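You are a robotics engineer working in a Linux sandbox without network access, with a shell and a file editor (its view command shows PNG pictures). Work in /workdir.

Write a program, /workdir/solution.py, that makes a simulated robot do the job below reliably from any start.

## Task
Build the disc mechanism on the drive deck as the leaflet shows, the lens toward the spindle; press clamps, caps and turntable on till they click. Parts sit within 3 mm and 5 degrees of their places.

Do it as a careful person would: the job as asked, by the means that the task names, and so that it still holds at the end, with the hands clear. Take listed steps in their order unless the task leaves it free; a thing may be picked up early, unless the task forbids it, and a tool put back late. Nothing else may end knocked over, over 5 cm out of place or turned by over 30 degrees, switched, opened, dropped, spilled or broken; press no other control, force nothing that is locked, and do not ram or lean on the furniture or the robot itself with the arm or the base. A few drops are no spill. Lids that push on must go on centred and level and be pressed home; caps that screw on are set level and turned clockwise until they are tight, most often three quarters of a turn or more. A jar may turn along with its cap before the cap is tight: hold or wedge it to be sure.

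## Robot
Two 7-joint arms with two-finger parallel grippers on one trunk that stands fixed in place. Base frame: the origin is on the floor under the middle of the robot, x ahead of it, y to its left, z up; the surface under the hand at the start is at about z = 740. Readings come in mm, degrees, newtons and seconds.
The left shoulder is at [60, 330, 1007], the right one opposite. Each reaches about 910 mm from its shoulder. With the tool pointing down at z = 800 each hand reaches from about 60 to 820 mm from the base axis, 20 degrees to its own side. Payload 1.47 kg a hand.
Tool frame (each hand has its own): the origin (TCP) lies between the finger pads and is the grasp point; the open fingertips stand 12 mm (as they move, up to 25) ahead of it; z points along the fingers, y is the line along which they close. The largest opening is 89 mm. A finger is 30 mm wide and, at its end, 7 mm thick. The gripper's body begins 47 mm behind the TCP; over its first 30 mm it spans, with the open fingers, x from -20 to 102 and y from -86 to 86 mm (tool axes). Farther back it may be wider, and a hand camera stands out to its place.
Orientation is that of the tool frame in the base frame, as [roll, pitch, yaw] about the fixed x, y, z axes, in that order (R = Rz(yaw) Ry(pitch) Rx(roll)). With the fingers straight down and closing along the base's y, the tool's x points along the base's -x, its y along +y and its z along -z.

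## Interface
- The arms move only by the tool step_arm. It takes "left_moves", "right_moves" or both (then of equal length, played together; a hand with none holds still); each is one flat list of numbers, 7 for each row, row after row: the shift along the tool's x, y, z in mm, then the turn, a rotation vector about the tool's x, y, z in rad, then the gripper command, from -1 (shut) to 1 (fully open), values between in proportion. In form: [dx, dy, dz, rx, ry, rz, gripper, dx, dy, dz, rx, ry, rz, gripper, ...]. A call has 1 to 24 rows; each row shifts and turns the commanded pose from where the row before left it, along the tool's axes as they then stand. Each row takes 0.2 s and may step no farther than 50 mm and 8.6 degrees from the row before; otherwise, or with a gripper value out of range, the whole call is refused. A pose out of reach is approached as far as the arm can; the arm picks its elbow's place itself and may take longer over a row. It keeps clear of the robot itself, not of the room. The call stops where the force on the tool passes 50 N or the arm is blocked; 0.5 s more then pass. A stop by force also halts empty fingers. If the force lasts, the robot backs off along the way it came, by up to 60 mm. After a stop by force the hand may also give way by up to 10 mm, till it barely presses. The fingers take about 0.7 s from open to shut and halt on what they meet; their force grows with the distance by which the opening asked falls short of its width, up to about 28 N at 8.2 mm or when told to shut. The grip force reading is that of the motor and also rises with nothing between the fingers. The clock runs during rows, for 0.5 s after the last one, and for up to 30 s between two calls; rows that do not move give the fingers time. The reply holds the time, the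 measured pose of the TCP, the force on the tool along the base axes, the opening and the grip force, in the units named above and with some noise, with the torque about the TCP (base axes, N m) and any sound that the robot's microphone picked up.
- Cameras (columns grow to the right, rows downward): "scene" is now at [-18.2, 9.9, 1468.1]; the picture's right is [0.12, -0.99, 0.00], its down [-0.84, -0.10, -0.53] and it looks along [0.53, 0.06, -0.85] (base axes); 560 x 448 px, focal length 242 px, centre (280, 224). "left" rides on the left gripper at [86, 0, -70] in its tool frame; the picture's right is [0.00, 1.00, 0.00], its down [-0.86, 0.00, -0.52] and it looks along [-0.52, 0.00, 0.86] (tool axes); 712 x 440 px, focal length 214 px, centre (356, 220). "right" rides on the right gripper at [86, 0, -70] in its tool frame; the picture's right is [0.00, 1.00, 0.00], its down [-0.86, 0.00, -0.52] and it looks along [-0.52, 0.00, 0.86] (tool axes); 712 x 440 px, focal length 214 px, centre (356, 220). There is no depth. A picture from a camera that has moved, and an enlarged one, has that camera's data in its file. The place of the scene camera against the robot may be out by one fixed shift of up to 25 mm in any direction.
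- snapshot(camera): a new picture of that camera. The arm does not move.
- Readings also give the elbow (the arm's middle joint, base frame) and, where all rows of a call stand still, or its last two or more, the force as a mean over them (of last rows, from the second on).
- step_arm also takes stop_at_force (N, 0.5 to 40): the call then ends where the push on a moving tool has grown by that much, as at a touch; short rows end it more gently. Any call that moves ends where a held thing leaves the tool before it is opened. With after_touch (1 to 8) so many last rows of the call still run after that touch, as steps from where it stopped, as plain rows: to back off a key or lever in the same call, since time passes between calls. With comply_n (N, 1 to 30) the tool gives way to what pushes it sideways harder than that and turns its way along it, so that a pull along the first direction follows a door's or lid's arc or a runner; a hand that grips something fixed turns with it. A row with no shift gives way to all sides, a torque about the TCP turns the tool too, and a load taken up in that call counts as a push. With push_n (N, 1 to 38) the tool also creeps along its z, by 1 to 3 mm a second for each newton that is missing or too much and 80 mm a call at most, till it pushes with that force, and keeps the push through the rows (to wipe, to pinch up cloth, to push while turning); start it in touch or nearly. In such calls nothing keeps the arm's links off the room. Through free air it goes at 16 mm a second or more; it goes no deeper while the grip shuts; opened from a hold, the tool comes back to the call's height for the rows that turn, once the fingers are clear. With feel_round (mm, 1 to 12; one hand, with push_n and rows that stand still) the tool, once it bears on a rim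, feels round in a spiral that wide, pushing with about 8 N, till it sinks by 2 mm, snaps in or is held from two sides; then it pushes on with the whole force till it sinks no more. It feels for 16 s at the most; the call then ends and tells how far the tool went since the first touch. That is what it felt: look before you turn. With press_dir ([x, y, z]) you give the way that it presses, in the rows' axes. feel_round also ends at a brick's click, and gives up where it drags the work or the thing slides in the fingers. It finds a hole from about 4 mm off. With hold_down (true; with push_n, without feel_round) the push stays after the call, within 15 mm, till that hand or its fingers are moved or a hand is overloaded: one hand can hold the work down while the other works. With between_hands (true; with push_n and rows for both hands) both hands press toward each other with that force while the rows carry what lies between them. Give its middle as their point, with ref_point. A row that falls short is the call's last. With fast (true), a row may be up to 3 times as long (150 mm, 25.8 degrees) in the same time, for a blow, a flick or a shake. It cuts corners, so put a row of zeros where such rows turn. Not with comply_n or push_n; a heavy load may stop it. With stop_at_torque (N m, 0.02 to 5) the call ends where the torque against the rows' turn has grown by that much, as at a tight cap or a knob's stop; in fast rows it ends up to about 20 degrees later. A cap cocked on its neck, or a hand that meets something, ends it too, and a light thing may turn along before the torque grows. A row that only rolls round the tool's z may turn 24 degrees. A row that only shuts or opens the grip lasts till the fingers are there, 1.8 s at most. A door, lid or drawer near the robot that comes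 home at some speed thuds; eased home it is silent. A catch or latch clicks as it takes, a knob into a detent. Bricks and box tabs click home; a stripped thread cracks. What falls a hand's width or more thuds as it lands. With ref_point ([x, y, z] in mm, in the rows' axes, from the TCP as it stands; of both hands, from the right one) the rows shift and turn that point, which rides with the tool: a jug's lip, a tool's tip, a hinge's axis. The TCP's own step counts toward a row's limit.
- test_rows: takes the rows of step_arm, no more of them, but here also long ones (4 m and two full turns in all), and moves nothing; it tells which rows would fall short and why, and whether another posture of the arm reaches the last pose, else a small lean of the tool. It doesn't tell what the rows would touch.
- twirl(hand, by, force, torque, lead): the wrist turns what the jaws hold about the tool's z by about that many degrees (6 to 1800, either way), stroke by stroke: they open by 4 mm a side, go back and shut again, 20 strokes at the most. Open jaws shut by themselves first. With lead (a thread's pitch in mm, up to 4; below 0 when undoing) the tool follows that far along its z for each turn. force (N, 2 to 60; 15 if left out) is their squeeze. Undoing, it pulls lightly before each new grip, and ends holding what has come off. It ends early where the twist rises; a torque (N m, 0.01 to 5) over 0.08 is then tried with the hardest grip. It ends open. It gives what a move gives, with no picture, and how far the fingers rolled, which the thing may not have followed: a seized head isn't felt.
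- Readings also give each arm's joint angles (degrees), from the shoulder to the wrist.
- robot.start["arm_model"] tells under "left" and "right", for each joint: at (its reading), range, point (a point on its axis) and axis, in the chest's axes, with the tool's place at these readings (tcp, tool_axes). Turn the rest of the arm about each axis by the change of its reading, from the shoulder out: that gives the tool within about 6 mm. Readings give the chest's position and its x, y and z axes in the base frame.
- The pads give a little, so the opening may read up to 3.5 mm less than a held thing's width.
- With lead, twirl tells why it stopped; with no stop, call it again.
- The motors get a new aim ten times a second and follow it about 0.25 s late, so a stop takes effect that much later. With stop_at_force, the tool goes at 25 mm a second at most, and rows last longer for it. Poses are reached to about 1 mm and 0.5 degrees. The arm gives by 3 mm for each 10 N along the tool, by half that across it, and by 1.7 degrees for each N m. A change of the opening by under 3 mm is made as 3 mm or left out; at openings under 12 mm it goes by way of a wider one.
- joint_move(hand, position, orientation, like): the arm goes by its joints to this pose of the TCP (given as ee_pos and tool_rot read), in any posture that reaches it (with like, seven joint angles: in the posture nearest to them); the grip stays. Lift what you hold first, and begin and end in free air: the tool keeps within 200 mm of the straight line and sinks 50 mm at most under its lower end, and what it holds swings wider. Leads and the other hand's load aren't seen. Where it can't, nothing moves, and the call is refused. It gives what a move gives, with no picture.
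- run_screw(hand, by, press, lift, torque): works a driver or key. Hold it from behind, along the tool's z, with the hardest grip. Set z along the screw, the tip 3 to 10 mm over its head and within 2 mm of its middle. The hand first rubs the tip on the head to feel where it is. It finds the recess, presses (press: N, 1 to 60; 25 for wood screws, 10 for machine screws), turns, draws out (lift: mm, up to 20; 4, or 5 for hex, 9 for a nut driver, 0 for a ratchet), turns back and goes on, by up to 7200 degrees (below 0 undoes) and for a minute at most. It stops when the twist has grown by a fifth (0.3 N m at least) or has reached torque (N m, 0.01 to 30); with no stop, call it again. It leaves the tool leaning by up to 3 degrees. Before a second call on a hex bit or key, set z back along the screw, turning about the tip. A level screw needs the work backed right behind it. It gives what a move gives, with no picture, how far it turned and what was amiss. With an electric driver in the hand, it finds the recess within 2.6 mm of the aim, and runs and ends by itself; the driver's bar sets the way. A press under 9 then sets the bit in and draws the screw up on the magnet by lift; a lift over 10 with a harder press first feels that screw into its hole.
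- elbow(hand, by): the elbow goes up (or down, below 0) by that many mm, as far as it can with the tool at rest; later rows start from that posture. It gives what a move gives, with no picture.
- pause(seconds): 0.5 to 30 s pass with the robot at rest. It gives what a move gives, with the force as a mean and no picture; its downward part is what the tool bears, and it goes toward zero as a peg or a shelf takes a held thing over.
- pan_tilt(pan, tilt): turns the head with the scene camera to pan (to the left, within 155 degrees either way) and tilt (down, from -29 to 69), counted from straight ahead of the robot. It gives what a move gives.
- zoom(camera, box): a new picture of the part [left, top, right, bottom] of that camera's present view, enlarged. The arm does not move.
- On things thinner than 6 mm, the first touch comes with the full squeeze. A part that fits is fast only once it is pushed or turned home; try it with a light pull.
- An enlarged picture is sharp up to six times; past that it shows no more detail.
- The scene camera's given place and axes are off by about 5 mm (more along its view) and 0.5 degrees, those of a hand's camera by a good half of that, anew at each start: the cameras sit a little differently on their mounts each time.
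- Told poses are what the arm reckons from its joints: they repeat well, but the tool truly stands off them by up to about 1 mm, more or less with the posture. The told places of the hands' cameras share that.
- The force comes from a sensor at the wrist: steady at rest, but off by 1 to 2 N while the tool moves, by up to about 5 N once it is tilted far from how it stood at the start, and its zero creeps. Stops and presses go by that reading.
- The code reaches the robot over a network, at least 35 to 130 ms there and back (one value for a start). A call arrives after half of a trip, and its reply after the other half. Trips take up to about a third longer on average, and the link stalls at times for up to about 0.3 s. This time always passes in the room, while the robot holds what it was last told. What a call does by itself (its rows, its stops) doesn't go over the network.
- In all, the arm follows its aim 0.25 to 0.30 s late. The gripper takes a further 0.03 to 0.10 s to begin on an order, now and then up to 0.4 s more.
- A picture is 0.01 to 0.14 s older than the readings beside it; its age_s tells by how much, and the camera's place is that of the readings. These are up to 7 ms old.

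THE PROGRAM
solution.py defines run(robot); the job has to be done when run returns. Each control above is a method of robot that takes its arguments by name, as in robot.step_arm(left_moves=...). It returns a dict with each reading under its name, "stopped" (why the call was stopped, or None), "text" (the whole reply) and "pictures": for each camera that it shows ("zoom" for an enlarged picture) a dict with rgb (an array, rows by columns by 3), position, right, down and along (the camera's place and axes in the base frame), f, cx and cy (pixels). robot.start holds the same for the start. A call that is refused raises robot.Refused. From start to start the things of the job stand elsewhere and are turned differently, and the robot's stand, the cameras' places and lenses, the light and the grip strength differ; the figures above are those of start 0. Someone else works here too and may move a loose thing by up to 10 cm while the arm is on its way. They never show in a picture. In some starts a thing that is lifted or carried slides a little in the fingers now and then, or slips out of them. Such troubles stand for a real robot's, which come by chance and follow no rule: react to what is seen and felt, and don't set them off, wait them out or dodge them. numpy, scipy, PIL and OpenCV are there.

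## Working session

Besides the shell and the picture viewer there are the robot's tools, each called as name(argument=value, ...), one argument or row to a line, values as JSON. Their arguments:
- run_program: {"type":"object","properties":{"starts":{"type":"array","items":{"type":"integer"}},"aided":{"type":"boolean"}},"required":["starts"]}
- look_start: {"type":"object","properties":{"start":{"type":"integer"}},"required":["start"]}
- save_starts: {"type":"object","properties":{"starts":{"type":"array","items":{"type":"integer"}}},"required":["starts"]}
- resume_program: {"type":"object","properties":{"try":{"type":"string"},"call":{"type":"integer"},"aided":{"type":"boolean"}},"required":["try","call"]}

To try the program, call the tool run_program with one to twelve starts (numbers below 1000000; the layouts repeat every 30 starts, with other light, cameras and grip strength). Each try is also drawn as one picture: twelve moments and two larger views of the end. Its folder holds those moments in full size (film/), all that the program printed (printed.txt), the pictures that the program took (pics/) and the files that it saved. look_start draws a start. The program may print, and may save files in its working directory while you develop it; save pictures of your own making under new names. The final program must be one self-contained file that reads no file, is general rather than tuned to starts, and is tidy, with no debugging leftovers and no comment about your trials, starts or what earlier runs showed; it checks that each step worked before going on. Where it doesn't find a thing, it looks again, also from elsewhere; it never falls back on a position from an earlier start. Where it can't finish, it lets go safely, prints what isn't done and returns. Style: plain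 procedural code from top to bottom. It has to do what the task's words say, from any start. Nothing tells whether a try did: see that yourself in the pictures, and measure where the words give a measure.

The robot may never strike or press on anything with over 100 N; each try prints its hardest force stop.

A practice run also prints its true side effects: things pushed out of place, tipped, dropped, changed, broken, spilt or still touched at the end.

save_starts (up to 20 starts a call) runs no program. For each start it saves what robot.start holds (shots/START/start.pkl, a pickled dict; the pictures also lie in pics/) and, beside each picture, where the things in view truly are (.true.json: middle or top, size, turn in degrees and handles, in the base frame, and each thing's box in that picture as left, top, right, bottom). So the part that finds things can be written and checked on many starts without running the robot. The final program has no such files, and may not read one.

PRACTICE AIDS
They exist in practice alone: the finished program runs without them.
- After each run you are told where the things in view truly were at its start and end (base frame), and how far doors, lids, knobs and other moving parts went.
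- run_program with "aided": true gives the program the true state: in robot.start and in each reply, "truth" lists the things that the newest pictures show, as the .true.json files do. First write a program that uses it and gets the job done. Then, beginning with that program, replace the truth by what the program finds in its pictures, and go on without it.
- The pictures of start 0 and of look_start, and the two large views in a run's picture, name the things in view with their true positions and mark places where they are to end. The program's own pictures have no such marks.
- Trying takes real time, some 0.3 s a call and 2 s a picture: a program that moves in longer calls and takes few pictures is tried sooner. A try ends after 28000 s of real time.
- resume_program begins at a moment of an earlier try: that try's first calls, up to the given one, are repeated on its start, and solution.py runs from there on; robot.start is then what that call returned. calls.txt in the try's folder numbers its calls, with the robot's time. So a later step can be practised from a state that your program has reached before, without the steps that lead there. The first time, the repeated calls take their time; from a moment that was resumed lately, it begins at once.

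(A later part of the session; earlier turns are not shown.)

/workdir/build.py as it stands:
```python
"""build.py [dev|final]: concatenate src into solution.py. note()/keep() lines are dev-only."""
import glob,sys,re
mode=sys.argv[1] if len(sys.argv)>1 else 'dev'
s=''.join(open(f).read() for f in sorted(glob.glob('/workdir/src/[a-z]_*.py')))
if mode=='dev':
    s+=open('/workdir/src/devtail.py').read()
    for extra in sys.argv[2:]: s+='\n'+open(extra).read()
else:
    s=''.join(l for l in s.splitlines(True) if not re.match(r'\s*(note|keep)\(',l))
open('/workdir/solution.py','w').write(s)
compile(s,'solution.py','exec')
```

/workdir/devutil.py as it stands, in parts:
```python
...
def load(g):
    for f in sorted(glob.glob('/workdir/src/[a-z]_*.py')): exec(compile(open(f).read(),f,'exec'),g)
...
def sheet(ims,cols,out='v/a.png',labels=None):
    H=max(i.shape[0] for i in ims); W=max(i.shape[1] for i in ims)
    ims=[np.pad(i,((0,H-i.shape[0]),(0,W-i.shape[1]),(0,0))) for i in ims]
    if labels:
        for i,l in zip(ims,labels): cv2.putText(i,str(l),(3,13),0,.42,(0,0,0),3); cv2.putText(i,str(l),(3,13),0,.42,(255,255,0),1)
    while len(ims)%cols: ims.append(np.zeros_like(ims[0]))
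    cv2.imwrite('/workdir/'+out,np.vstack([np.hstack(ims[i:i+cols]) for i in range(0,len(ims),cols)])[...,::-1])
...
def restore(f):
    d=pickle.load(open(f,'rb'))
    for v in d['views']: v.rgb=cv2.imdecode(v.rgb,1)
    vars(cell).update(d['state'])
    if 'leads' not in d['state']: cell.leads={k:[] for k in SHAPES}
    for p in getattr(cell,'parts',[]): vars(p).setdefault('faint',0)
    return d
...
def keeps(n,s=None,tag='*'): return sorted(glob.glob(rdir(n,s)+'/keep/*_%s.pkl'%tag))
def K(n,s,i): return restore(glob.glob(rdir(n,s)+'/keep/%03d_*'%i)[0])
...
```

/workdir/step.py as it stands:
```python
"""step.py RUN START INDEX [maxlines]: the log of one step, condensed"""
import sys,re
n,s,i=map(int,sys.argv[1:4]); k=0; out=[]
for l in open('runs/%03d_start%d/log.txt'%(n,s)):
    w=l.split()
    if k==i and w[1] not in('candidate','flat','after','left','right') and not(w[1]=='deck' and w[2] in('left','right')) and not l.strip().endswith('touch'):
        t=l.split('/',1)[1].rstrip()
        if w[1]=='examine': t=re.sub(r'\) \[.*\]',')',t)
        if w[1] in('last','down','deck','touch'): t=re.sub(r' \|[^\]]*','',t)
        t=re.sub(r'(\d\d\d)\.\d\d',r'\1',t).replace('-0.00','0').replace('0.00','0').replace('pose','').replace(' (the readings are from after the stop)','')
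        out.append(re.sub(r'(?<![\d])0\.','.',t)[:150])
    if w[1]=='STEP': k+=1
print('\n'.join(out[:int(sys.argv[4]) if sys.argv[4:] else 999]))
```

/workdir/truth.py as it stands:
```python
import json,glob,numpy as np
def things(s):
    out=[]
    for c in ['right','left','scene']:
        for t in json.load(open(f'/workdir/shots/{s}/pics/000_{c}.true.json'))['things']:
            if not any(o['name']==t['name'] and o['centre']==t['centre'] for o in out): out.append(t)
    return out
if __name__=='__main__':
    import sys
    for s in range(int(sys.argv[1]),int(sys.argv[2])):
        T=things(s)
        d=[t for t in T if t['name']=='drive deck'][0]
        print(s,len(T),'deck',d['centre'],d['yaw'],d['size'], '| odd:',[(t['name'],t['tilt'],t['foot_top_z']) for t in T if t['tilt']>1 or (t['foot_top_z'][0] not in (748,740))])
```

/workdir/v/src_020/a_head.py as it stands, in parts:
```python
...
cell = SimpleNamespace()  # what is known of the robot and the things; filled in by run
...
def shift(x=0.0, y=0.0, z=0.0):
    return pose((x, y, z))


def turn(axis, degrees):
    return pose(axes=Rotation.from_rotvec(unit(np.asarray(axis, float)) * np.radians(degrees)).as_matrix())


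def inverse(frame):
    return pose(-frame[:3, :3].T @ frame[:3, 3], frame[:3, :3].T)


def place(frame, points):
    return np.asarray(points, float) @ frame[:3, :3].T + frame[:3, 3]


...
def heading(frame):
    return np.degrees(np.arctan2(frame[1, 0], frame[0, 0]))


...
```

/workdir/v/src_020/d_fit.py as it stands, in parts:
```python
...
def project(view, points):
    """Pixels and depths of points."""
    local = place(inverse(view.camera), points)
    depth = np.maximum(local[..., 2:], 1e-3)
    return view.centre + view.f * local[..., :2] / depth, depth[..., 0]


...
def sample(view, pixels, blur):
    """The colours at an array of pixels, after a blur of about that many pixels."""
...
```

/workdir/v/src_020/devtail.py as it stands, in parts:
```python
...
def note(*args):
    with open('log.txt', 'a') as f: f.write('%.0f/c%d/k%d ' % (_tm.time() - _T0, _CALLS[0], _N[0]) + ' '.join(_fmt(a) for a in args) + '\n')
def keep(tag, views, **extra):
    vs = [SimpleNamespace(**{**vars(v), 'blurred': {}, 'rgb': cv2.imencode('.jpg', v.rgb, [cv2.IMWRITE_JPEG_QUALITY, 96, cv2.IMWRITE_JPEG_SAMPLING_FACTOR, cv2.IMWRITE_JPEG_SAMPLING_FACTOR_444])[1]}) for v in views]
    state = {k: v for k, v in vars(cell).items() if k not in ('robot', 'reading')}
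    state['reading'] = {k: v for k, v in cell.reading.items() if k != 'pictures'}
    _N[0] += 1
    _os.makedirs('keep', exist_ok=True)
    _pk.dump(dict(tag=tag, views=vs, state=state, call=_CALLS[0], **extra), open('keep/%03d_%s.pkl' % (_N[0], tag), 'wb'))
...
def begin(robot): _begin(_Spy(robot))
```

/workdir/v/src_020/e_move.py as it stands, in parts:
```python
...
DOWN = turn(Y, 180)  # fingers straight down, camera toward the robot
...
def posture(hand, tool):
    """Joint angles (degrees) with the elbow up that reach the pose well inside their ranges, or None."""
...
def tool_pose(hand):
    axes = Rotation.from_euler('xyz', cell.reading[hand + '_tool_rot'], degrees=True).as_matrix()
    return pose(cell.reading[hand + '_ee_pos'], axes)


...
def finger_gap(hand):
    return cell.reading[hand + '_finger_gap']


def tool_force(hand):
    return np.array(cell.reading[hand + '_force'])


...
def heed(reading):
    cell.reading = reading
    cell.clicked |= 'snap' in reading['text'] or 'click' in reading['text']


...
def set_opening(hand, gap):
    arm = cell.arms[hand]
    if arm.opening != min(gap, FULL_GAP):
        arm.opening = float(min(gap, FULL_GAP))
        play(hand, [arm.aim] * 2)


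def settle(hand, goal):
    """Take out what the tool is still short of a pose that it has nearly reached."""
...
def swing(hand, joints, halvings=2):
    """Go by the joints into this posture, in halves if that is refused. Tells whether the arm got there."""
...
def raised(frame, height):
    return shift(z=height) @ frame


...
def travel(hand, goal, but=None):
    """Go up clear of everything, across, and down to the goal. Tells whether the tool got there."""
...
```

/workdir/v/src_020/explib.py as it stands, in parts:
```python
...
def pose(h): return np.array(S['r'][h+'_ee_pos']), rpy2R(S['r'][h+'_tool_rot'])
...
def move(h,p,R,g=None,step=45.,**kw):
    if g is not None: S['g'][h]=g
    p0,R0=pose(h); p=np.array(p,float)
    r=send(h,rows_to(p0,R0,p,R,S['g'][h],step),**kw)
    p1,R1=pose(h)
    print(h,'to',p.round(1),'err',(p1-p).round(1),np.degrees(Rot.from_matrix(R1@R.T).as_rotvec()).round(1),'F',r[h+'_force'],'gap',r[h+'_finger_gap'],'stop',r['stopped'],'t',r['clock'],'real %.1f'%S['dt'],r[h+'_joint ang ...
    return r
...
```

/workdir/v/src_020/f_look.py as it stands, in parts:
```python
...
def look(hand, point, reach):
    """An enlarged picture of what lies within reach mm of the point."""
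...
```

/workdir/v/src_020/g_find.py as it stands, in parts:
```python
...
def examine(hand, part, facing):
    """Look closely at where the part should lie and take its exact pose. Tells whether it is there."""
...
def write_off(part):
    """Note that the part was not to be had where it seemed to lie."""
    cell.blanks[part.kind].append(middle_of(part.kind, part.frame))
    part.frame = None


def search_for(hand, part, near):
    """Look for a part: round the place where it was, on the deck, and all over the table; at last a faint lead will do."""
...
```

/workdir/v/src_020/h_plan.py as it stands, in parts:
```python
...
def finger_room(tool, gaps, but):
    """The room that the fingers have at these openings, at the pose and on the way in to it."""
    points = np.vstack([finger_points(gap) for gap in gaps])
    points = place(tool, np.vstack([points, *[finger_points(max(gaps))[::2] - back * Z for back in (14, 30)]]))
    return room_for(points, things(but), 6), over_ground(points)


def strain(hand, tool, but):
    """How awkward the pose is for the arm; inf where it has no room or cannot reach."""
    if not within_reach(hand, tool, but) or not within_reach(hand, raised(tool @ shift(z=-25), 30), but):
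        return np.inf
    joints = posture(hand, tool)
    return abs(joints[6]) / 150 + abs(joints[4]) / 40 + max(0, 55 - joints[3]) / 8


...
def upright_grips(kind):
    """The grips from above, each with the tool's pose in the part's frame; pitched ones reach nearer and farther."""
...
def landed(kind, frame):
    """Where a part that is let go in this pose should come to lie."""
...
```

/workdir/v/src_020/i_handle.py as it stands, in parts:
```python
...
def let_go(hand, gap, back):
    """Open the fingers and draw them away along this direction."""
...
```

```bash
cd /workdir && export OMP_NUM_THREADS=1 OPENBLAS_NUM_THREADS=1 && python3 step.py 20 17 4 34 | cut -c1-150; echo; python3 step.py 20 18 3 14 | cut -c1-150; echo;  python3 step.py 20 32 4 12 | cut -c1-150; grep -n "" runs/020_start18/calls.txt | sed -n '222,240p' | cut -c1-260
```

```text
c229/k38 examine rail 6.14 .49 1.00 ([639 -213 757] z[.31 -.93 .19] h-72.0) 0
c229/k38 examine rail 6.67 .53 1.00 ([638 -210 755] z[.30 -.94 .18] h-23.6) 1200
c229/k38 plan right 14.77 12.50 True ([632 -208 777] z[.24 -.10 -.97] h107.9)
c234/k38 last look .70 [.42 -.48 0]
c239/k39 down [.10 -.48 .27] [-.10 .20 -.30]
c240/k39 gripped 4.10 25.50 [-.10 .20 -.40]
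c246/k39 in hand [.08 .08] [-.99 0 0 | 0 .02 0]
c246/k40 set down ([477 71.03 772] z[0 0 -1.00] h45.0) [43.88 35.25 0 101 0 43.25 -1.14]
c250/k40 touch [.01 -.03 .22] [-.30 0 -.30]
c262/k41 examine rail 5.42 .45 1.00 ([478 72.24 748] z[.70 .72 -.02] h-134.7) 0
c262/k41 plan left 9.09 87 True ([478 71.75 764] z[0 0 -1.00] h-44.4)
c266/k41 last look .74 [-.66 -.33 0]
c271/k42 down [-.08 .08 .35] [.40 .10 .50]
c272/k42 gripped 75.20 28.00 [.40 0 1.70]
c275/k42   !call 275 joint_move stopped (left hand): the held thing left the tool
c275/k42 no way to the seat
c275/k42 LOST ([513 -11.50 822] z[0 .01 -1.00] h-73.1)
c281/k43 examine rail 1.80 .33 1.00 ([492 -27.25 774] z[-.20 .97 -.12] h8.5) 1200
c286/k44 searched rail ([499 28.38 749] z[.99 .16 0] h9.0)
c296/k45 examine rail 4.43 .57 1.00 ([495 27.88 749] z[.98 .20 0] h11.6) 0
c296/k45 plan left 13.18 87 True ([494 34.64 764] z[0 0 -1.00] h-78.4)
c301/k45 last look .96 [.14 -.85 0]
c305/k46 down [-.15 -.39 -.05] [.10 .10 .60]
c306/k46 gripped 75.20 27.30 [.30 .10 1.90]
c312/k46 in hand [.45 .49] [1.50 0 -2.72 | -.03 25.00 .02]
c314/k47 deck .63 [0 -.77 -.04]
c316/k48 lowered [.28 .01 5.23 | .07 -.11 .25] [-.40 -.10 .70]
c317/k48   !call 317 step_arm None the left tool went since the first touch: [13.9, .3, -4.0]
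c318/k48 felt [14.28 .31 1.43 | -.08 .14 -.62]
c321/k48 in hand [.28 .33] [-1.80 0 3.95 | -.01 0 .01]
c323/k49 deck .61 [-1.88 -.11 .05]
c328/k50 lowered [.19 -1.17 1.75 | -.19 .24 .10] [-.30 .60 .60]
c329/k50   !call 329 step_arm None the left tool went since the first touch: [.0, -1.6, -1.0]
c330/k50 felt [.09 -2.67 .45 | -.75 -.51 -1.79]

c216/k33 examine rail 5.60 .36 1.00 ([714 -236 748] z[.58 .81 -.01] h-125.9) 0
c216/k33 examine rail 5.60 .36 1.00 ([714 -236 748] z[.58 .81 -.01] h-125.9) 1200
c216/k33 plan right 9.32 87 True ([714 -236 764] z[0 0 -1.00] h-35.3)
c220/k33 last look .74 [-.37 -.23 0]
c223/k34 down [-.03 .11 .45] [-.10 .30 .20]
c224/k34 gripped 75.10 27.70 [-.40 .30 0]
c227/k34   !call 227 joint_move stopped (right hand): the held thing left the tool
c227/k34 no way to the seat
c227/k34 LOST ([571 5.20 841] z[0 0 -1.00] h-10.5)
c236/k35 examine rail 5.92 .64 1.00 ([576 -4.26 778] z[.18 -.95 .25] h-24.0) 1200
c236/k35 no plan
c245/k36 examine rail 7.14 .46 1.00 ([577 -6.08 773] z[-.18 .95 -.26] h-49.5) 1200
c245/k36 no plan
c256/k37 examine rail 7.07 .59 1.00 ([576 -6.07 775] z[.18 -.95 .24] h-56.3) 1200

c240/k39 examine rail 5.81 .36 1.00 ([655 -257 749] z[.19 .98 .01] h78.7) 0
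c240/k39 examine rail 6.12 .37 1.00 ([655 -257 747] z[.20 .98 .03] h-2.7) 1200
c240/k39 plan right 12.13 87 True ([658 -257 766] z[.21 -.04 -.98] h-11.1)
c244/k39 last look .89 [-.28 -.07 0]
c249/k40 down [-.01 -.88 -.18] [.20 .20 0]
c250/k40 gripped 74.90 27.40 [-.90 1.50 4.40]
c253/k40   !call 253 joint_move stopped (right hand): the held thing left the tool
c253/k40 no way to the seat
c253/k40 LOST ([660 11.70 820] z[.05 -.01 -1.00] h3.2)
c262/k41 examine rail 1.41 .47 1.00 ([656 1.13 775] z[.24 -.95 .20] h-75.0) 1200
c267/k42 searched rail ([251 185 741] z[-.89 .45 0] h153.0)
c275/k43 examine rail .78 .15 1.00 ([248 188 741] z[.54 .84 -.05] h-123.0) 0
222:222 299.2 s step_arm
223:223 300.6 s step_arm
224:224 301.9 s step_arm
225:225 303.1 s step_arm
226:226 304.9 s joint_move
227:227 307.1 s step_arm
228:228 309.6 s joint_move
229:229 311.1 s joint_move
230:230 314.9 s joint_move
231:231 315.9 s pause
232:232 316.0 s zoom
233:233 317.2 s step_arm
234:234 318.2 s pause
235:235 318.3 s zoom
236:236 331.1 s step_arm
237:237 333.8 s joint_move
238:238 335.3 s joint_move
239:239 340.7 s joint_move
240:240 341.7 s pause
```

```bash
cd /workdir && export OMP_NUM_THREADS=1 OPENBLAS_NUM_THREADS=1 && cat inhand.py; python3 inhand.py 20 | cut -c1-900; python3 step.py 20 17 5 80 | grep -v "pressing\|deck\| !call" | cut -c1-150 | tail -32
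```

```text
import sys,glob,re,collections,numpy as np
D=collections.defaultdict(list)
for n in sys.argv[1:]:
  for d in sorted(glob.glob('runs/%03d_start*'%int(n))):
    fresh=False
    for l in open(d+'/log.txt'):
        w=l.split()
        if w[1]=='examine': kind=re.search(r'examine ([a-z ]+)',l).group(1).strip()
        if w[1]=='gripped': fresh=True
        if w[1:3]==['in','hand'] and fresh:
            v=[float(x) for x in re.findall(r'-?\d+\.\d+',l)]; fresh=False
            D[kind].append((d.split('start')[1]+'/'+w[0].split('/')[-1],v[1],v[-6],v[-4],v[-2]))
for k in D:
    a=np.array([x[1:] for x in D[k]])
    print(k,len(a),'min sup %.2f'%a[:,0].min(),'median',np.median(a[:,1:],0).round(1),' '.join('%s(%.2f %.1f %.1f %.0f)'%x for x in D[k] if abs(x[2])>1.5 or abs(x[3])>1.2 or abs(x[4])>3))
gear motor 20 min sup 0.72 median [0.  0.  0.1] 
spindle motor 10 min sup 0.64 median [0. 0. 0.] 
rail 27 min sup 0.08 median [0.1 0.  0. ] 12/k40(0.81 1.6 0.0 -1) 13/k36(0.68 0.6 -0.5 25) 13/k45(0.54 6.0 -0.1 0) 13/k58(0.77 0.2 -0.4 25) 13/k75(0.43 -1.1 7.9 0) 14/k32(0.63 2.0 -2.1 12) 15/k32(0.46 -5.0 0.2 -0) 17/k32(0.47 -3.5 0.0 0) 17/k46(0.49 1.5 -2.7 25) 18/k39(0.41 -2.8 -0.0 -1) 18/k48(0.47 -1.4 7.8 -0) 19/k38(0.40 1.5 0.0 0) 40/k47(0.45 5.8 -0.3 0)
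clamp 18 min sup 0.60 median [-0.   0.1  0.1] 
pickup 7 min sup 0.55 median [0.3 0.2 0.5] 17/k82(0.64 0.1 3.3 2)
cream gear 7 min sup 0.36 median [0.4 0.1 1.3] 
orange gear 7 min sup 0.53 median [ 0.3 -0.2  0.3] 40/k99(0.53 1.6 -3.8 0)
white gear 7 min sup 0.41 median [ 0.4 -0.   1.6] 
blue gear 7 min sup 0.67 median [ 0.  -0.   0.8] 
cap 14 min sup 0.83 median [-0.1  0.1 -0.2] 
turntable 7 min sup 0.72 median [-0.4 -0.1 -0.9] 
c350/k55 examine clamp 7.28 .60 .87 ([460 -415 752] z[.76 -.66 .01] h15.6) 0
c350/k55 plan right 23.88 62 False ([470 -424 771] z[0 0 -1.00] h-40.8)
c354/k55 last look .89 [.06 -.09 -.01]
c359/k56 down [.70 -.30 -1.02] [-.30 .20 .10]
c360/k56 gripped 50 27.70 [-.10 .50 0]
c361/k56 set down ([469 -402 771] z[-.75 -.43 -.50] h-150.0) [3.84 50.77 0 85.52 -22.83 100 161]
c365/k56 touch [-.13 .38 1.65] [.40 .40 1.00]
c376/k57 examine clamp 6.59 .63 .92 ([464 -411 748] z[0 0 1.00] h35.8) 0
c376/k57 plan right 5.43 21 True ([464 -411 778] z[0 0 -1.00] h-54.1)
c380/k57 last look .84 [.17 .03 -.01]
c385/k58 down [.23 -.31 -.42] [-.40 .60 .20]
c386/k58 gripped 8.80 28.10 [-.10 .50 .10]
c392/k58 in hand [.75 .75] [.17 .08 .06 | 0 -.50 0]
c399/k60 lowered [.23 .15 3.81 | -.03 -.01 -.04] [-.20 .60 .50]
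c401/k60 felt [.43 -.35 3.31 | 1.29 .08 .25]
c404/k60 in hand [.73 .73] [-.25 .21 .15 | 0 -1.38 -.01]
c411/k62 lowered [.16 .08 3.71 | -.07 -.20 0] [.10 1.00 .80]
c413/k62 felt [-.64 1.58 2.51 | -1.20 -1.41 -.22]
c419/k62 pressed 18 813 [-2.10 -5.10 17.20] False
c445/k62 pressed 44 822 [-5.40 -2.40 38.90] False
c456/k63 examine clamp 7.69 .71 .99 ([550 -44.77 783] z[0 0 1.00] h15.9) 1200
c464/k63 pressed 44 820 [-2.70 2.30 10.40] True
c466/k63 STEP clamp True
```

```bash
cd /workdir && export OMP_NUM_THREADS=1 OPENBLAS_NUM_THREADS=1 && cat > x2.py <<'EOF'

def restore_from(robot,f):
    begin(robot); d=_pk.load(open(f,'rb')); d['state'].pop('reading')
    vars(cell).update(d['state']); return d
def run(robot):
    d=restore_from(robot,'/workdir/runs/020_start18/keep/034_last.pkl')
    h='right'; arm=cell.arms[h]; arm.aim=tool_pose(h); arm.opening=0.0
    def pic():
        vs=[look(h,place(tool_pose(h),[0,y,15]),10) for y in (-34,34)]
        keep('x',vs); note('gap',finger_gap(h),cell.reading['clock'])
    pic()
    for i in range(2):
        heed(cell.robot.pause(seconds=4)); pic()
    a=raised(arm.aim,50); b=pose([571,5,841])@turn(Z,-10.5+180)@DOWN
    move(h,a); pic()
    for i in range(6):
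        swing(h,posture(h,b if i%2==0 else a)); pic()
        if finger_gap(h)<70: break
EOF
python3 build.py dev x2.py
```

```text
(no output)
```

resume_program(
  try="020_start18",
  call=224,
)

```text
start 18: the program ran to its end; ended at 305 s after 20 calls; force stops 0; side effects: none; picture: runs/021_start18/film.png
truly, at the start (base frame, mm): drive deck middle [569.0, -58.0, 777.0], turned 79.0 degrees; silver spindle motor middle [462.0, -352.0, 760.0], turned -153.0 degrees; gold gear motor middle [468.0, -438.0, 752.0], turned 167.0 degrees; gold gear motor middle [409.0, -329.0, 759.0], turned 26.0 degrees; large cream gear middle [677.0, 122.0, 755.0], turned -99.0 degrees; white gear middle [568.0, 129.0, 755.0], turned 85.0 degrees; orange gear middle [496.0, 238.0, 755.0], turned -73.0 degrees; small blue gear middle [542.0, 378.0, 747.0], turned -25.0 degrees; steel guide rail middle [596.0, -372.0, 750.0], turned -68.0 degrees; steel guide rail middle [714.0, -235.0, 750.0], turned -126.0 degrees; laser pickup middle [520.0, -436.0, 756.0], turned 12.0 degrees; red gear cap middle [787.0, 211.0, 754.0], turned -119.0 degrees; red gear cap middle [524.0, 330.0, 754.0], turned 78.0 degrees; green rail clamp middle [652.0, -186.0, 752.0], turned 179.0 degrees; green rail clamp middle [549.0, -348.0, 752.0], turned 170.0 degrees; black turntable middle [632.0, 190.0, 755.0], turned -114.0 degrees
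truly, at the end (base frame, mm): drive deck middle [569.0, -58.0, 777.0], turned 79.0 degrees; silver spindle motor middle [579.0, -58.0, 780.0], turned -72.0 degrees; gold gear motor middle [548.0, 35.0, 779.0], turned 57.0 degrees; gold gear motor middle [597.0, -153.0, 779.0], turned 106.0 degrees; large cream gear middle [677.0, 122.0, 755.0], turned -99.0 degrees; white gear middle [568.0, 129.0, 755.0], turned 85.0 degrees; orange gear middle [496.0, 238.0, 755.0], turned -73.0 degrees; small blue gear middle [542.0, 378.0, 747.0], turned -25.0 degrees; steel guide rail middle [596.0, -372.0, 750.0], turned -68.0 degrees; steel guide rail middle [582.0, -7.0, 779.0], turned -98.0 degrees; laser pickup middle [520.0, -436.0, 756.0], turned 12.0 degrees; red gear cap middle [787.0, 211.0, 754.0], turned -119.0 degrees; red gear cap middle [524.0, 330.0, 754.0], turned 78.0 degrees; green rail clamp middle [652.0, -186.0, 752.0], turned 179.0 degrees; green rail clamp middle [549.0, -348.0, 752.0], turned 170.0 degrees; black turntable middle [632.0, 190.0, 755.0], turned -114.0 degrees
```

```bash
cd /workdir && export OMP_NUM_THREADS=1 OPENBLAS_NUM_THREADS=1 && cat runs/021*/log.txt; sed -n '218,226p' runs/020_start18/calls.txt; cat > t21.py <<'EOF'
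from devutil import *
ims=[]
for f in keeps(int(sys.argv[1]),None,'x'):
    d=restore(f); ims.append(np.vstack([np.clip(v.rgb[70:370,206:506]*1.6,0,255).astype('u1') for v in d['views']]))
sheet(ims,len(ims))
EOF
python3 t21.py 21
```

```text
251/c2/k1 gap 75.10 290.10
258/c5/k2 gap 75.10 294.80
264/c8/k3 gap 75.10 299.50
266/c11/k4 gap 75.10 300.80
269/c14/k5 gap 75.10 302.20
272/c17/k6 gap 75.10 303.70
274/c18/k6   !call 18 joint_move stopped (right hand): the held thing left the tool 
275/c20/k7 gap 10.00 305.20
218 296.0 s pause
219 296.1 s zoom
220 297.0 s step_arm
221 297.8 s step_arm
222 299.2 s step_arm
223 300.6 s step_arm
224 301.9 s step_arm
225 303.1 s step_arm
226 304.9 s joint_move
```

View /workdir/v/a.png

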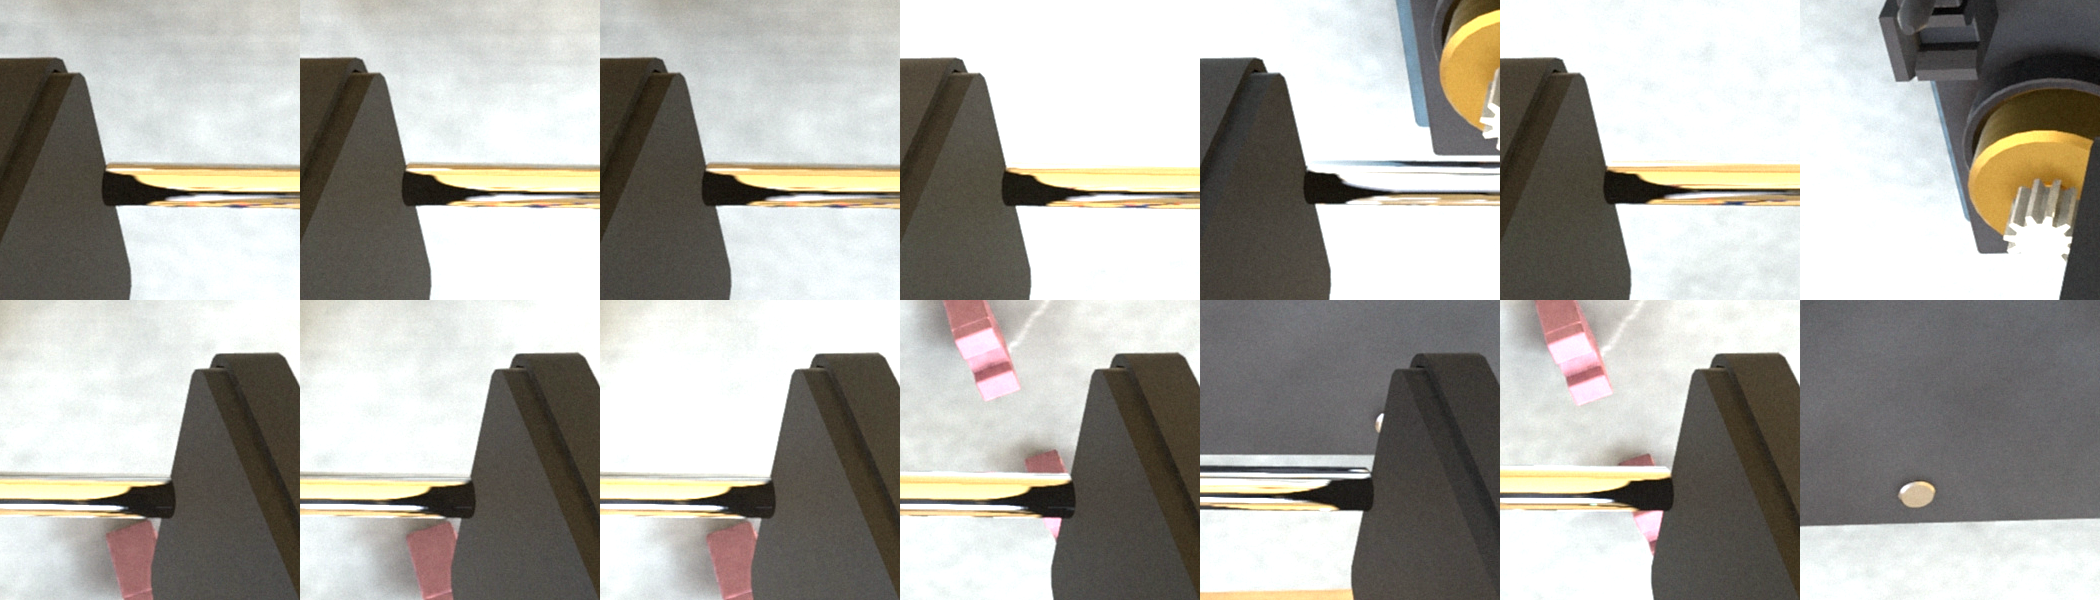

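```bash
cd /workdir && export OMP_NUM_THREADS=1 OPENBLAS_NUM_THREADS=1
python3 - <<'EOF'
s=open('x2.py').read()
i=s.index('    for i in range(2):')
s=s[:i]+'''    a=raised(arm.aim,50); b=pose([571,5,841])@turn(Z,-10.5+180)@DOWN
    move(h,a,10); pic()
    for step in (15,15,15,45,45,45):
        for g in (b,a): move(h,g,step)
        pic()
        if finger_gap(h)<70: break
'''
open('x2.py','w').write(s)
EOF
python3 build.py dev x2.py
```

```text
(no output)
```

resume_program(
  try="020_start18",
  call=224,
)

```text
start 18: the program ran to its end; ended at 331 s after 29 calls; force stops 0; side effects: none; picture: runs/022_start18/film.png
truly, at the start (base frame, mm): drive deck middle [569.0, -58.0, 777.0], turned 79.0 degrees; silver spindle motor middle [462.0, -352.0, 760.0], turned -153.0 degrees; gold gear motor middle [468.0, -438.0, 752.0], turned 167.0 degrees; gold gear motor middle [409.0, -329.0, 759.0], turned 26.0 degrees; large cream gear middle [677.0, 122.0, 755.0], turned -99.0 degrees; white gear middle [568.0, 129.0, 755.0], turned 85.0 degrees; orange gear middle [496.0, 238.0, 755.0], turned -73.0 degrees; small blue gear middle [542.0, 378.0, 747.0], turned -25.0 degrees; steel guide rail middle [596.0, -372.0, 750.0], turned -68.0 degrees; steel guide rail middle [714.0, -235.0, 750.0], turned -126.0 degrees; laser pickup middle [520.0, -436.0, 756.0], turned 12.0 degrees; red gear cap middle [787.0, 211.0, 754.0], turned -119.0 degrees; red gear cap middle [524.0, 330.0, 754.0], turned 78.0 degrees; green rail clamp middle [652.0, -186.0, 752.0], turned 179.0 degrees; green rail clamp middle [549.0, -348.0, 752.0], turned 170.0 degrees; black turntable middle [632.0, 190.0, 755.0], turned -114.0 degrees
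truly, at the end (base frame, mm): drive deck middle [569.0, -58.0, 777.0], turned 79.0 degrees; silver spindle motor middle [579.0, -58.0, 780.0], turned -72.0 degrees; gold gear motor middle [548.0, 35.0, 779.0], turned 57.0 degrees; gold gear motor middle [597.0, -153.0, 779.0], turned 106.0 degrees; large cream gear middle [677.0, 122.0, 755.0], turned -99.0 degrees; white gear middle [568.0, 129.0, 755.0], turned 85.0 degrees; orange gear middle [496.0, 238.0, 755.0], turned -73.0 degrees; small blue gear middle [542.0, 378.0, 747.0], turned -25.0 degrees; steel guide rail middle [596.0, -372.0, 750.0], turned -68.0 degrees; steel guide rail middle [606.0, -11.0, 779.0], turned -107.0 degrees; laser pickup middle [520.0, -436.0, 756.0], turned 12.0 degrees; red gear cap middle [787.0, 211.0, 754.0], turned -119.0 degrees; red gear cap middle [524.0, 330.0, 754.0], turned 78.0 degrees; green rail clamp middle [652.0, -186.0, 752.0], turned 179.0 degrees; green rail clamp middle [549.0, -348.0, 752.0], turned 170.0 degrees; black turntable middle [632.0, 190.0, 755.0], turned -114.0 degrees
```

```bash
cd /workdir && cat runs/022*/log.txt; sed -i 's/70:370,206:506/120:320,256:456/' t21.py; python3 t21.py 22
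```

```text
3/c2/k1 gap 75.10 290.10
6/c5/k2 gap 75.10 291.90
18/c9/k3 gap 75.10 300.70
30/c13/k4 gap 75.10 309.60
42/c17/k5 gap 75.10 318.50
48/c21/k6 gap 75.10 322.80
55/c25/k7 gap 75.10 327.00
58/c26/k7   !call 26 step_arm stopped in row 7 (right hand): the held thing left the tool 
60/c29/k8 gap 0.00 331.20
```

View /workdir/v/a.png

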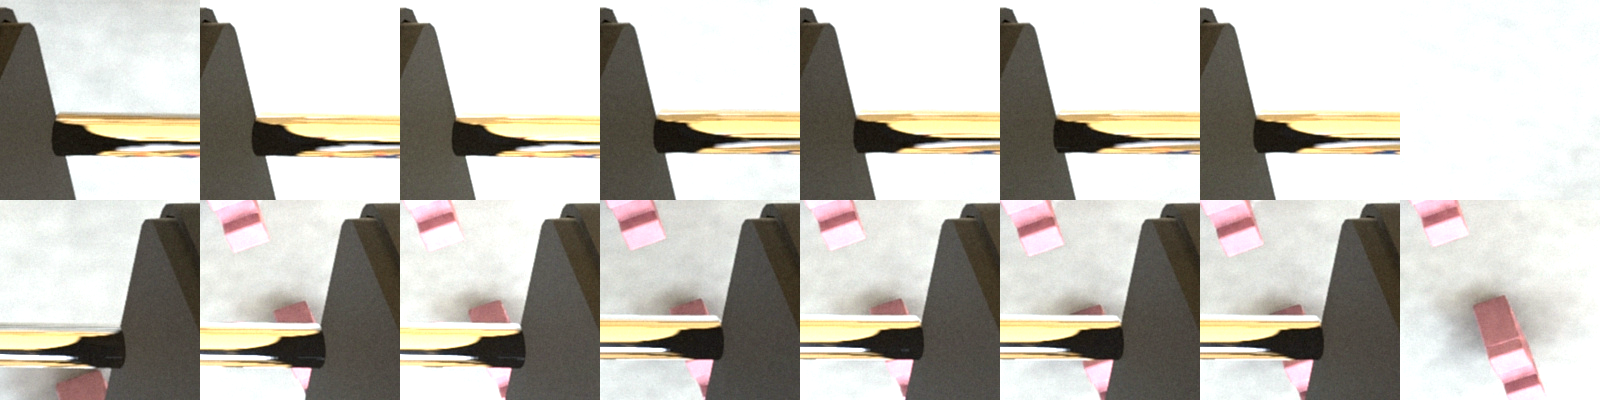

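```bash
cd /workdir && export OMP_NUM_THREADS=1 OPENBLAS_NUM_THREADS=1 && python3 - <<'EOF'
s=open('x2.py').read()
i=s.index('    def pic():')
s=s[:i]+'''    part=min((p for p in cell.parts if p.kind=='rail'),key=lambda p:np.linalg.norm(p.frame[:3,3]-arm.aim[:3,3]))
    move(h,raised(arm.aim,-25.5),5); let_go(h,87,Z)
    def truepose():
        r=cell.robot.snapshot(camera=h); r=cell.robot.snapshot(camera='scene') if not r.get('truth') else r
    for trial,P in enumerate([10,4,16]*5):
        if not examine(h,part,arm.aim):
            pos=part.frame[:3,3]; write_off(part); search_for(h,part,pos)
            if part.frame is None or not examine(h,part,arm.aim): break
        gs=[g for g in upright_grips('rail') if g.width==75 and g.cost==5]
        g=min(gs,key=lambda g:strain(h,part.frame@g.tool,part)); goal=part.frame@g.tool
        if finger_room(goal,(75,84),part)[0]<0.5: note('no room'); break
        set_opening(h,84); travel(h,goal@shift(z=-20)); settle(h,goal@shift(z=-20)); f0=tool_force(h)[2]
        move(h,arm.aim@shift(z=19.8+0.3*P),5); f1=tool_force(h)[2]
        set_opening(h,0); f2=tool_force(h)[2]; z=tool_pose(h)[2,3]-goal[2,3]
        move(h,raised(goal,40),7)
        keep('x',[look(h,place(tool_pose(h),[0,y,15]),10) for y in (-34,34)])
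        a=arm.aim; b=pose([470,-270,805])@turn(Z,heading(a)+180+40)@DOWN; n=0
        while n<8 and finger_gap(h)>70:
            swing(h,posture(h,b if n%2==0 else a)); n+=1
        note('TRIAL',P,f1-f0,f2-f0,z,'swings',n,'gap',finger_gap(h))
        keep('x',[look(h,place(tool_pose(h),[0,y,15]),10) for y in (-34,34)])
        if finger_gap(h)>70:
            move(h,raised(goal,0.5),5); let_go(h,87,Z)
        else: part.frame=landed('rail',tool_pose(h)@inverse(g.tool)); set_opening(h,87)
'''
open('x2.py','w').write(s)
EOF
python3 build.py dev x2.py
```

```text
(no output)
```

resume_program(
  try="020_start18",
  call=224,
)

```text
start 18: the program ran to its end; ended at 883 s after 440 calls; force stops 0; side effects: none; picture: runs/023_start18/film.png
truly, at the start (base frame, mm): drive deck middle [569.0, -58.0, 777.0], turned 79.0 degrees; silver spindle motor middle [462.0, -352.0, 760.0], turned -153.0 degrees; gold gear motor middle [468.0, -438.0, 752.0], turned 167.0 degrees; gold gear motor middle [409.0, -329.0, 759.0], turned 26.0 degrees; large cream gear middle [677.0, 122.0, 755.0], turned -99.0 degrees; white gear middle [568.0, 129.0, 755.0], turned 85.0 degrees; orange gear middle [496.0, 238.0, 755.0], turned -73.0 degrees; small blue gear middle [542.0, 378.0, 747.0], turned -25.0 degrees; steel guide rail middle [596.0, -372.0, 750.0], turned -68.0 degrees; steel guide rail middle [714.0, -235.0, 750.0], turned -126.0 degrees; laser pickup middle [520.0, -436.0, 756.0], turned 12.0 degrees; red gear cap middle [787.0, 211.0, 754.0], turned -119.0 degrees; red gear cap middle [524.0, 330.0, 754.0], turned 78.0 degrees; green rail clamp middle [652.0, -186.0, 752.0], turned 179.0 degrees; green rail clamp middle [549.0, -348.0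, 752.0], turned 170.0 degrees; black turntable middle [632.0, 190.0, 755.0], turned -114.0 degrees
truly, at the end (base frame, mm): drive deck middle [569.0, -58.0, 777.0], turned 79.0 degrees; silver spindle motor middle [579.0, -58.0, 780.0], turned -72.0 degrees; gold gear motor middle [548.0, 35.0, 779.0], turned 57.0 degrees; gold gear motor middle [597.0, -153.0, 779.0], turned 106.0 degrees; large cream gear middle [677.0, 122.0, 755.0], turned -99.0 degrees; white gear middle [568.0, 129.0, 755.0], turned 85.0 degrees; orange gear middle [496.0, 238.0, 755.0], turned -73.0 degrees; small blue gear middle [542.0, 378.0, 747.0], turned -25.0 degrees; steel guide rail middle [596.0, -371.0, 750.0], turned -68.0 degrees; steel guide rail middle [709.0, -232.0, 750.0], turned -122.0 degrees; laser pickup middle [520.0, -437.0, 756.0], turned 12.0 degrees; red gear cap middle [787.0, 211.0, 754.0], turned -119.0 degrees; red gear cap middle [524.0, 330.0, 754.0], turned 78.0 degrees; green rail clamp middle [652.0, -186.0, 752.0], turned 179.0 degrees; green rail clamp middle [549.0, -348.0, 752.0], turned 170.0 degrees; black turntable middle [632.0, 190.0, 755.0], turned -114.0 degrees
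```

```bash
cd /workdir && grep -v "candidate" runs/023*/log.txt | cut -c1-110 | grep -v "examine rail [4-9]"; python3 t21.py 23
```

```text
56/c25/k2 TRIAL 10 0.00 4.20 0.15 swings 8 gap 75.10
89/c41/k5 searched rail pose([712.61 -236.32 749.90] z[0.59 0.81 0.00] h54.0)
147/c67/k7 TRIAL 4 0.10 2.00 -0.05 swings 8 gap 75.10
197/c98/k10 TRIAL 16 2.30 3.80 0.15 swings 8 gap 75.10
247/c125/k13 TRIAL 10 0.10 6.20 0.05 swings 8 gap 75.10
273/c142/k15   !call 142 step_arm stopped in row 4 (right hand): the held thing left the tool 
274/c144/k16 TRIAL 4 0.20 14.00 10.48 swings 0 gap 0.00
320/c170/k19 TRIAL 16 1.90 6.10 -0.15 swings 8 gap 75.10
370/c201/k22 TRIAL 10 0.10 3.10 0.15 swings 8 gap 75.10
421/c232/k25 TRIAL 4 0.10 2.00 -0.05 swings 8 gap 75.10
477/c259/k28 TRIAL 16 1.80 8.10 0.05 swings 8 gap 75.10
531/c287/k31 TRIAL 10 0.00 5.50 -0.15 swings 8 gap 75.10
587/c318/k34 TRIAL 4 0.20 2.20 0.15 swings 8 gap 75.10
638/c349/k37 TRIAL 16 1.90 5.00 0.15 swings 8 gap 75.10
688/c376/k40 TRIAL 10 0.20 4.10 0.15 swings 8 gap 75.10
743/c407/k43 TRIAL 4 -0.20 2.70 0.15 swings 8 gap 75.10
800/c435/k46 TRIAL 16 2.70 4.80 -0.15 swings 8 gap 75.10
```

```bash
cd /workdir && export OMP_NUM_THREADS=1 OPENBLAS_NUM_THREADS=1
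cat > t21.py <<'EOF'
from devutil import *
np.set_printoptions(precision=1,suppress=True)
ims=[];L=[]
for s in (12,13,14,15,16,17,18,19,32,40):
  for f in keeps(20,s,'placed'):
    d=restore(f)
    if d['kind']!='rail': continue
    i=int(f.split('/')[-1][:3]); dk=K(20,s,i-1)['deck']; v=d['views'][0]
    y=10 if (inverse(dk)@d['frame'])[1,3]>-10 else -30
    g=np.stack(np.meshgrid(np.arange(-50,50,.2)+64,np.arange(10,-10,-.2)+y,[31.7]),-1)[:,:,0]
    im=np.clip(sample(v,project(v,place(dk,g))[0],.5)*1.7,0,255).astype('u1').copy()
    for x in (62,437): im[30:36,x]=im[64:70,x]=(0,255,0)
    im[40,::12]=im[60,::12]=(0,255,0)
    ims.append(im); L.append((s,i,cell.arms[v.hand].width,(place(inverse(dk),v.camera[:3,3])-[64,y,32]).round().astype(int).tolist()))
sheet(ims,3,labels=L)
EOF
python3 t21.py
```

```text
(no output)
```

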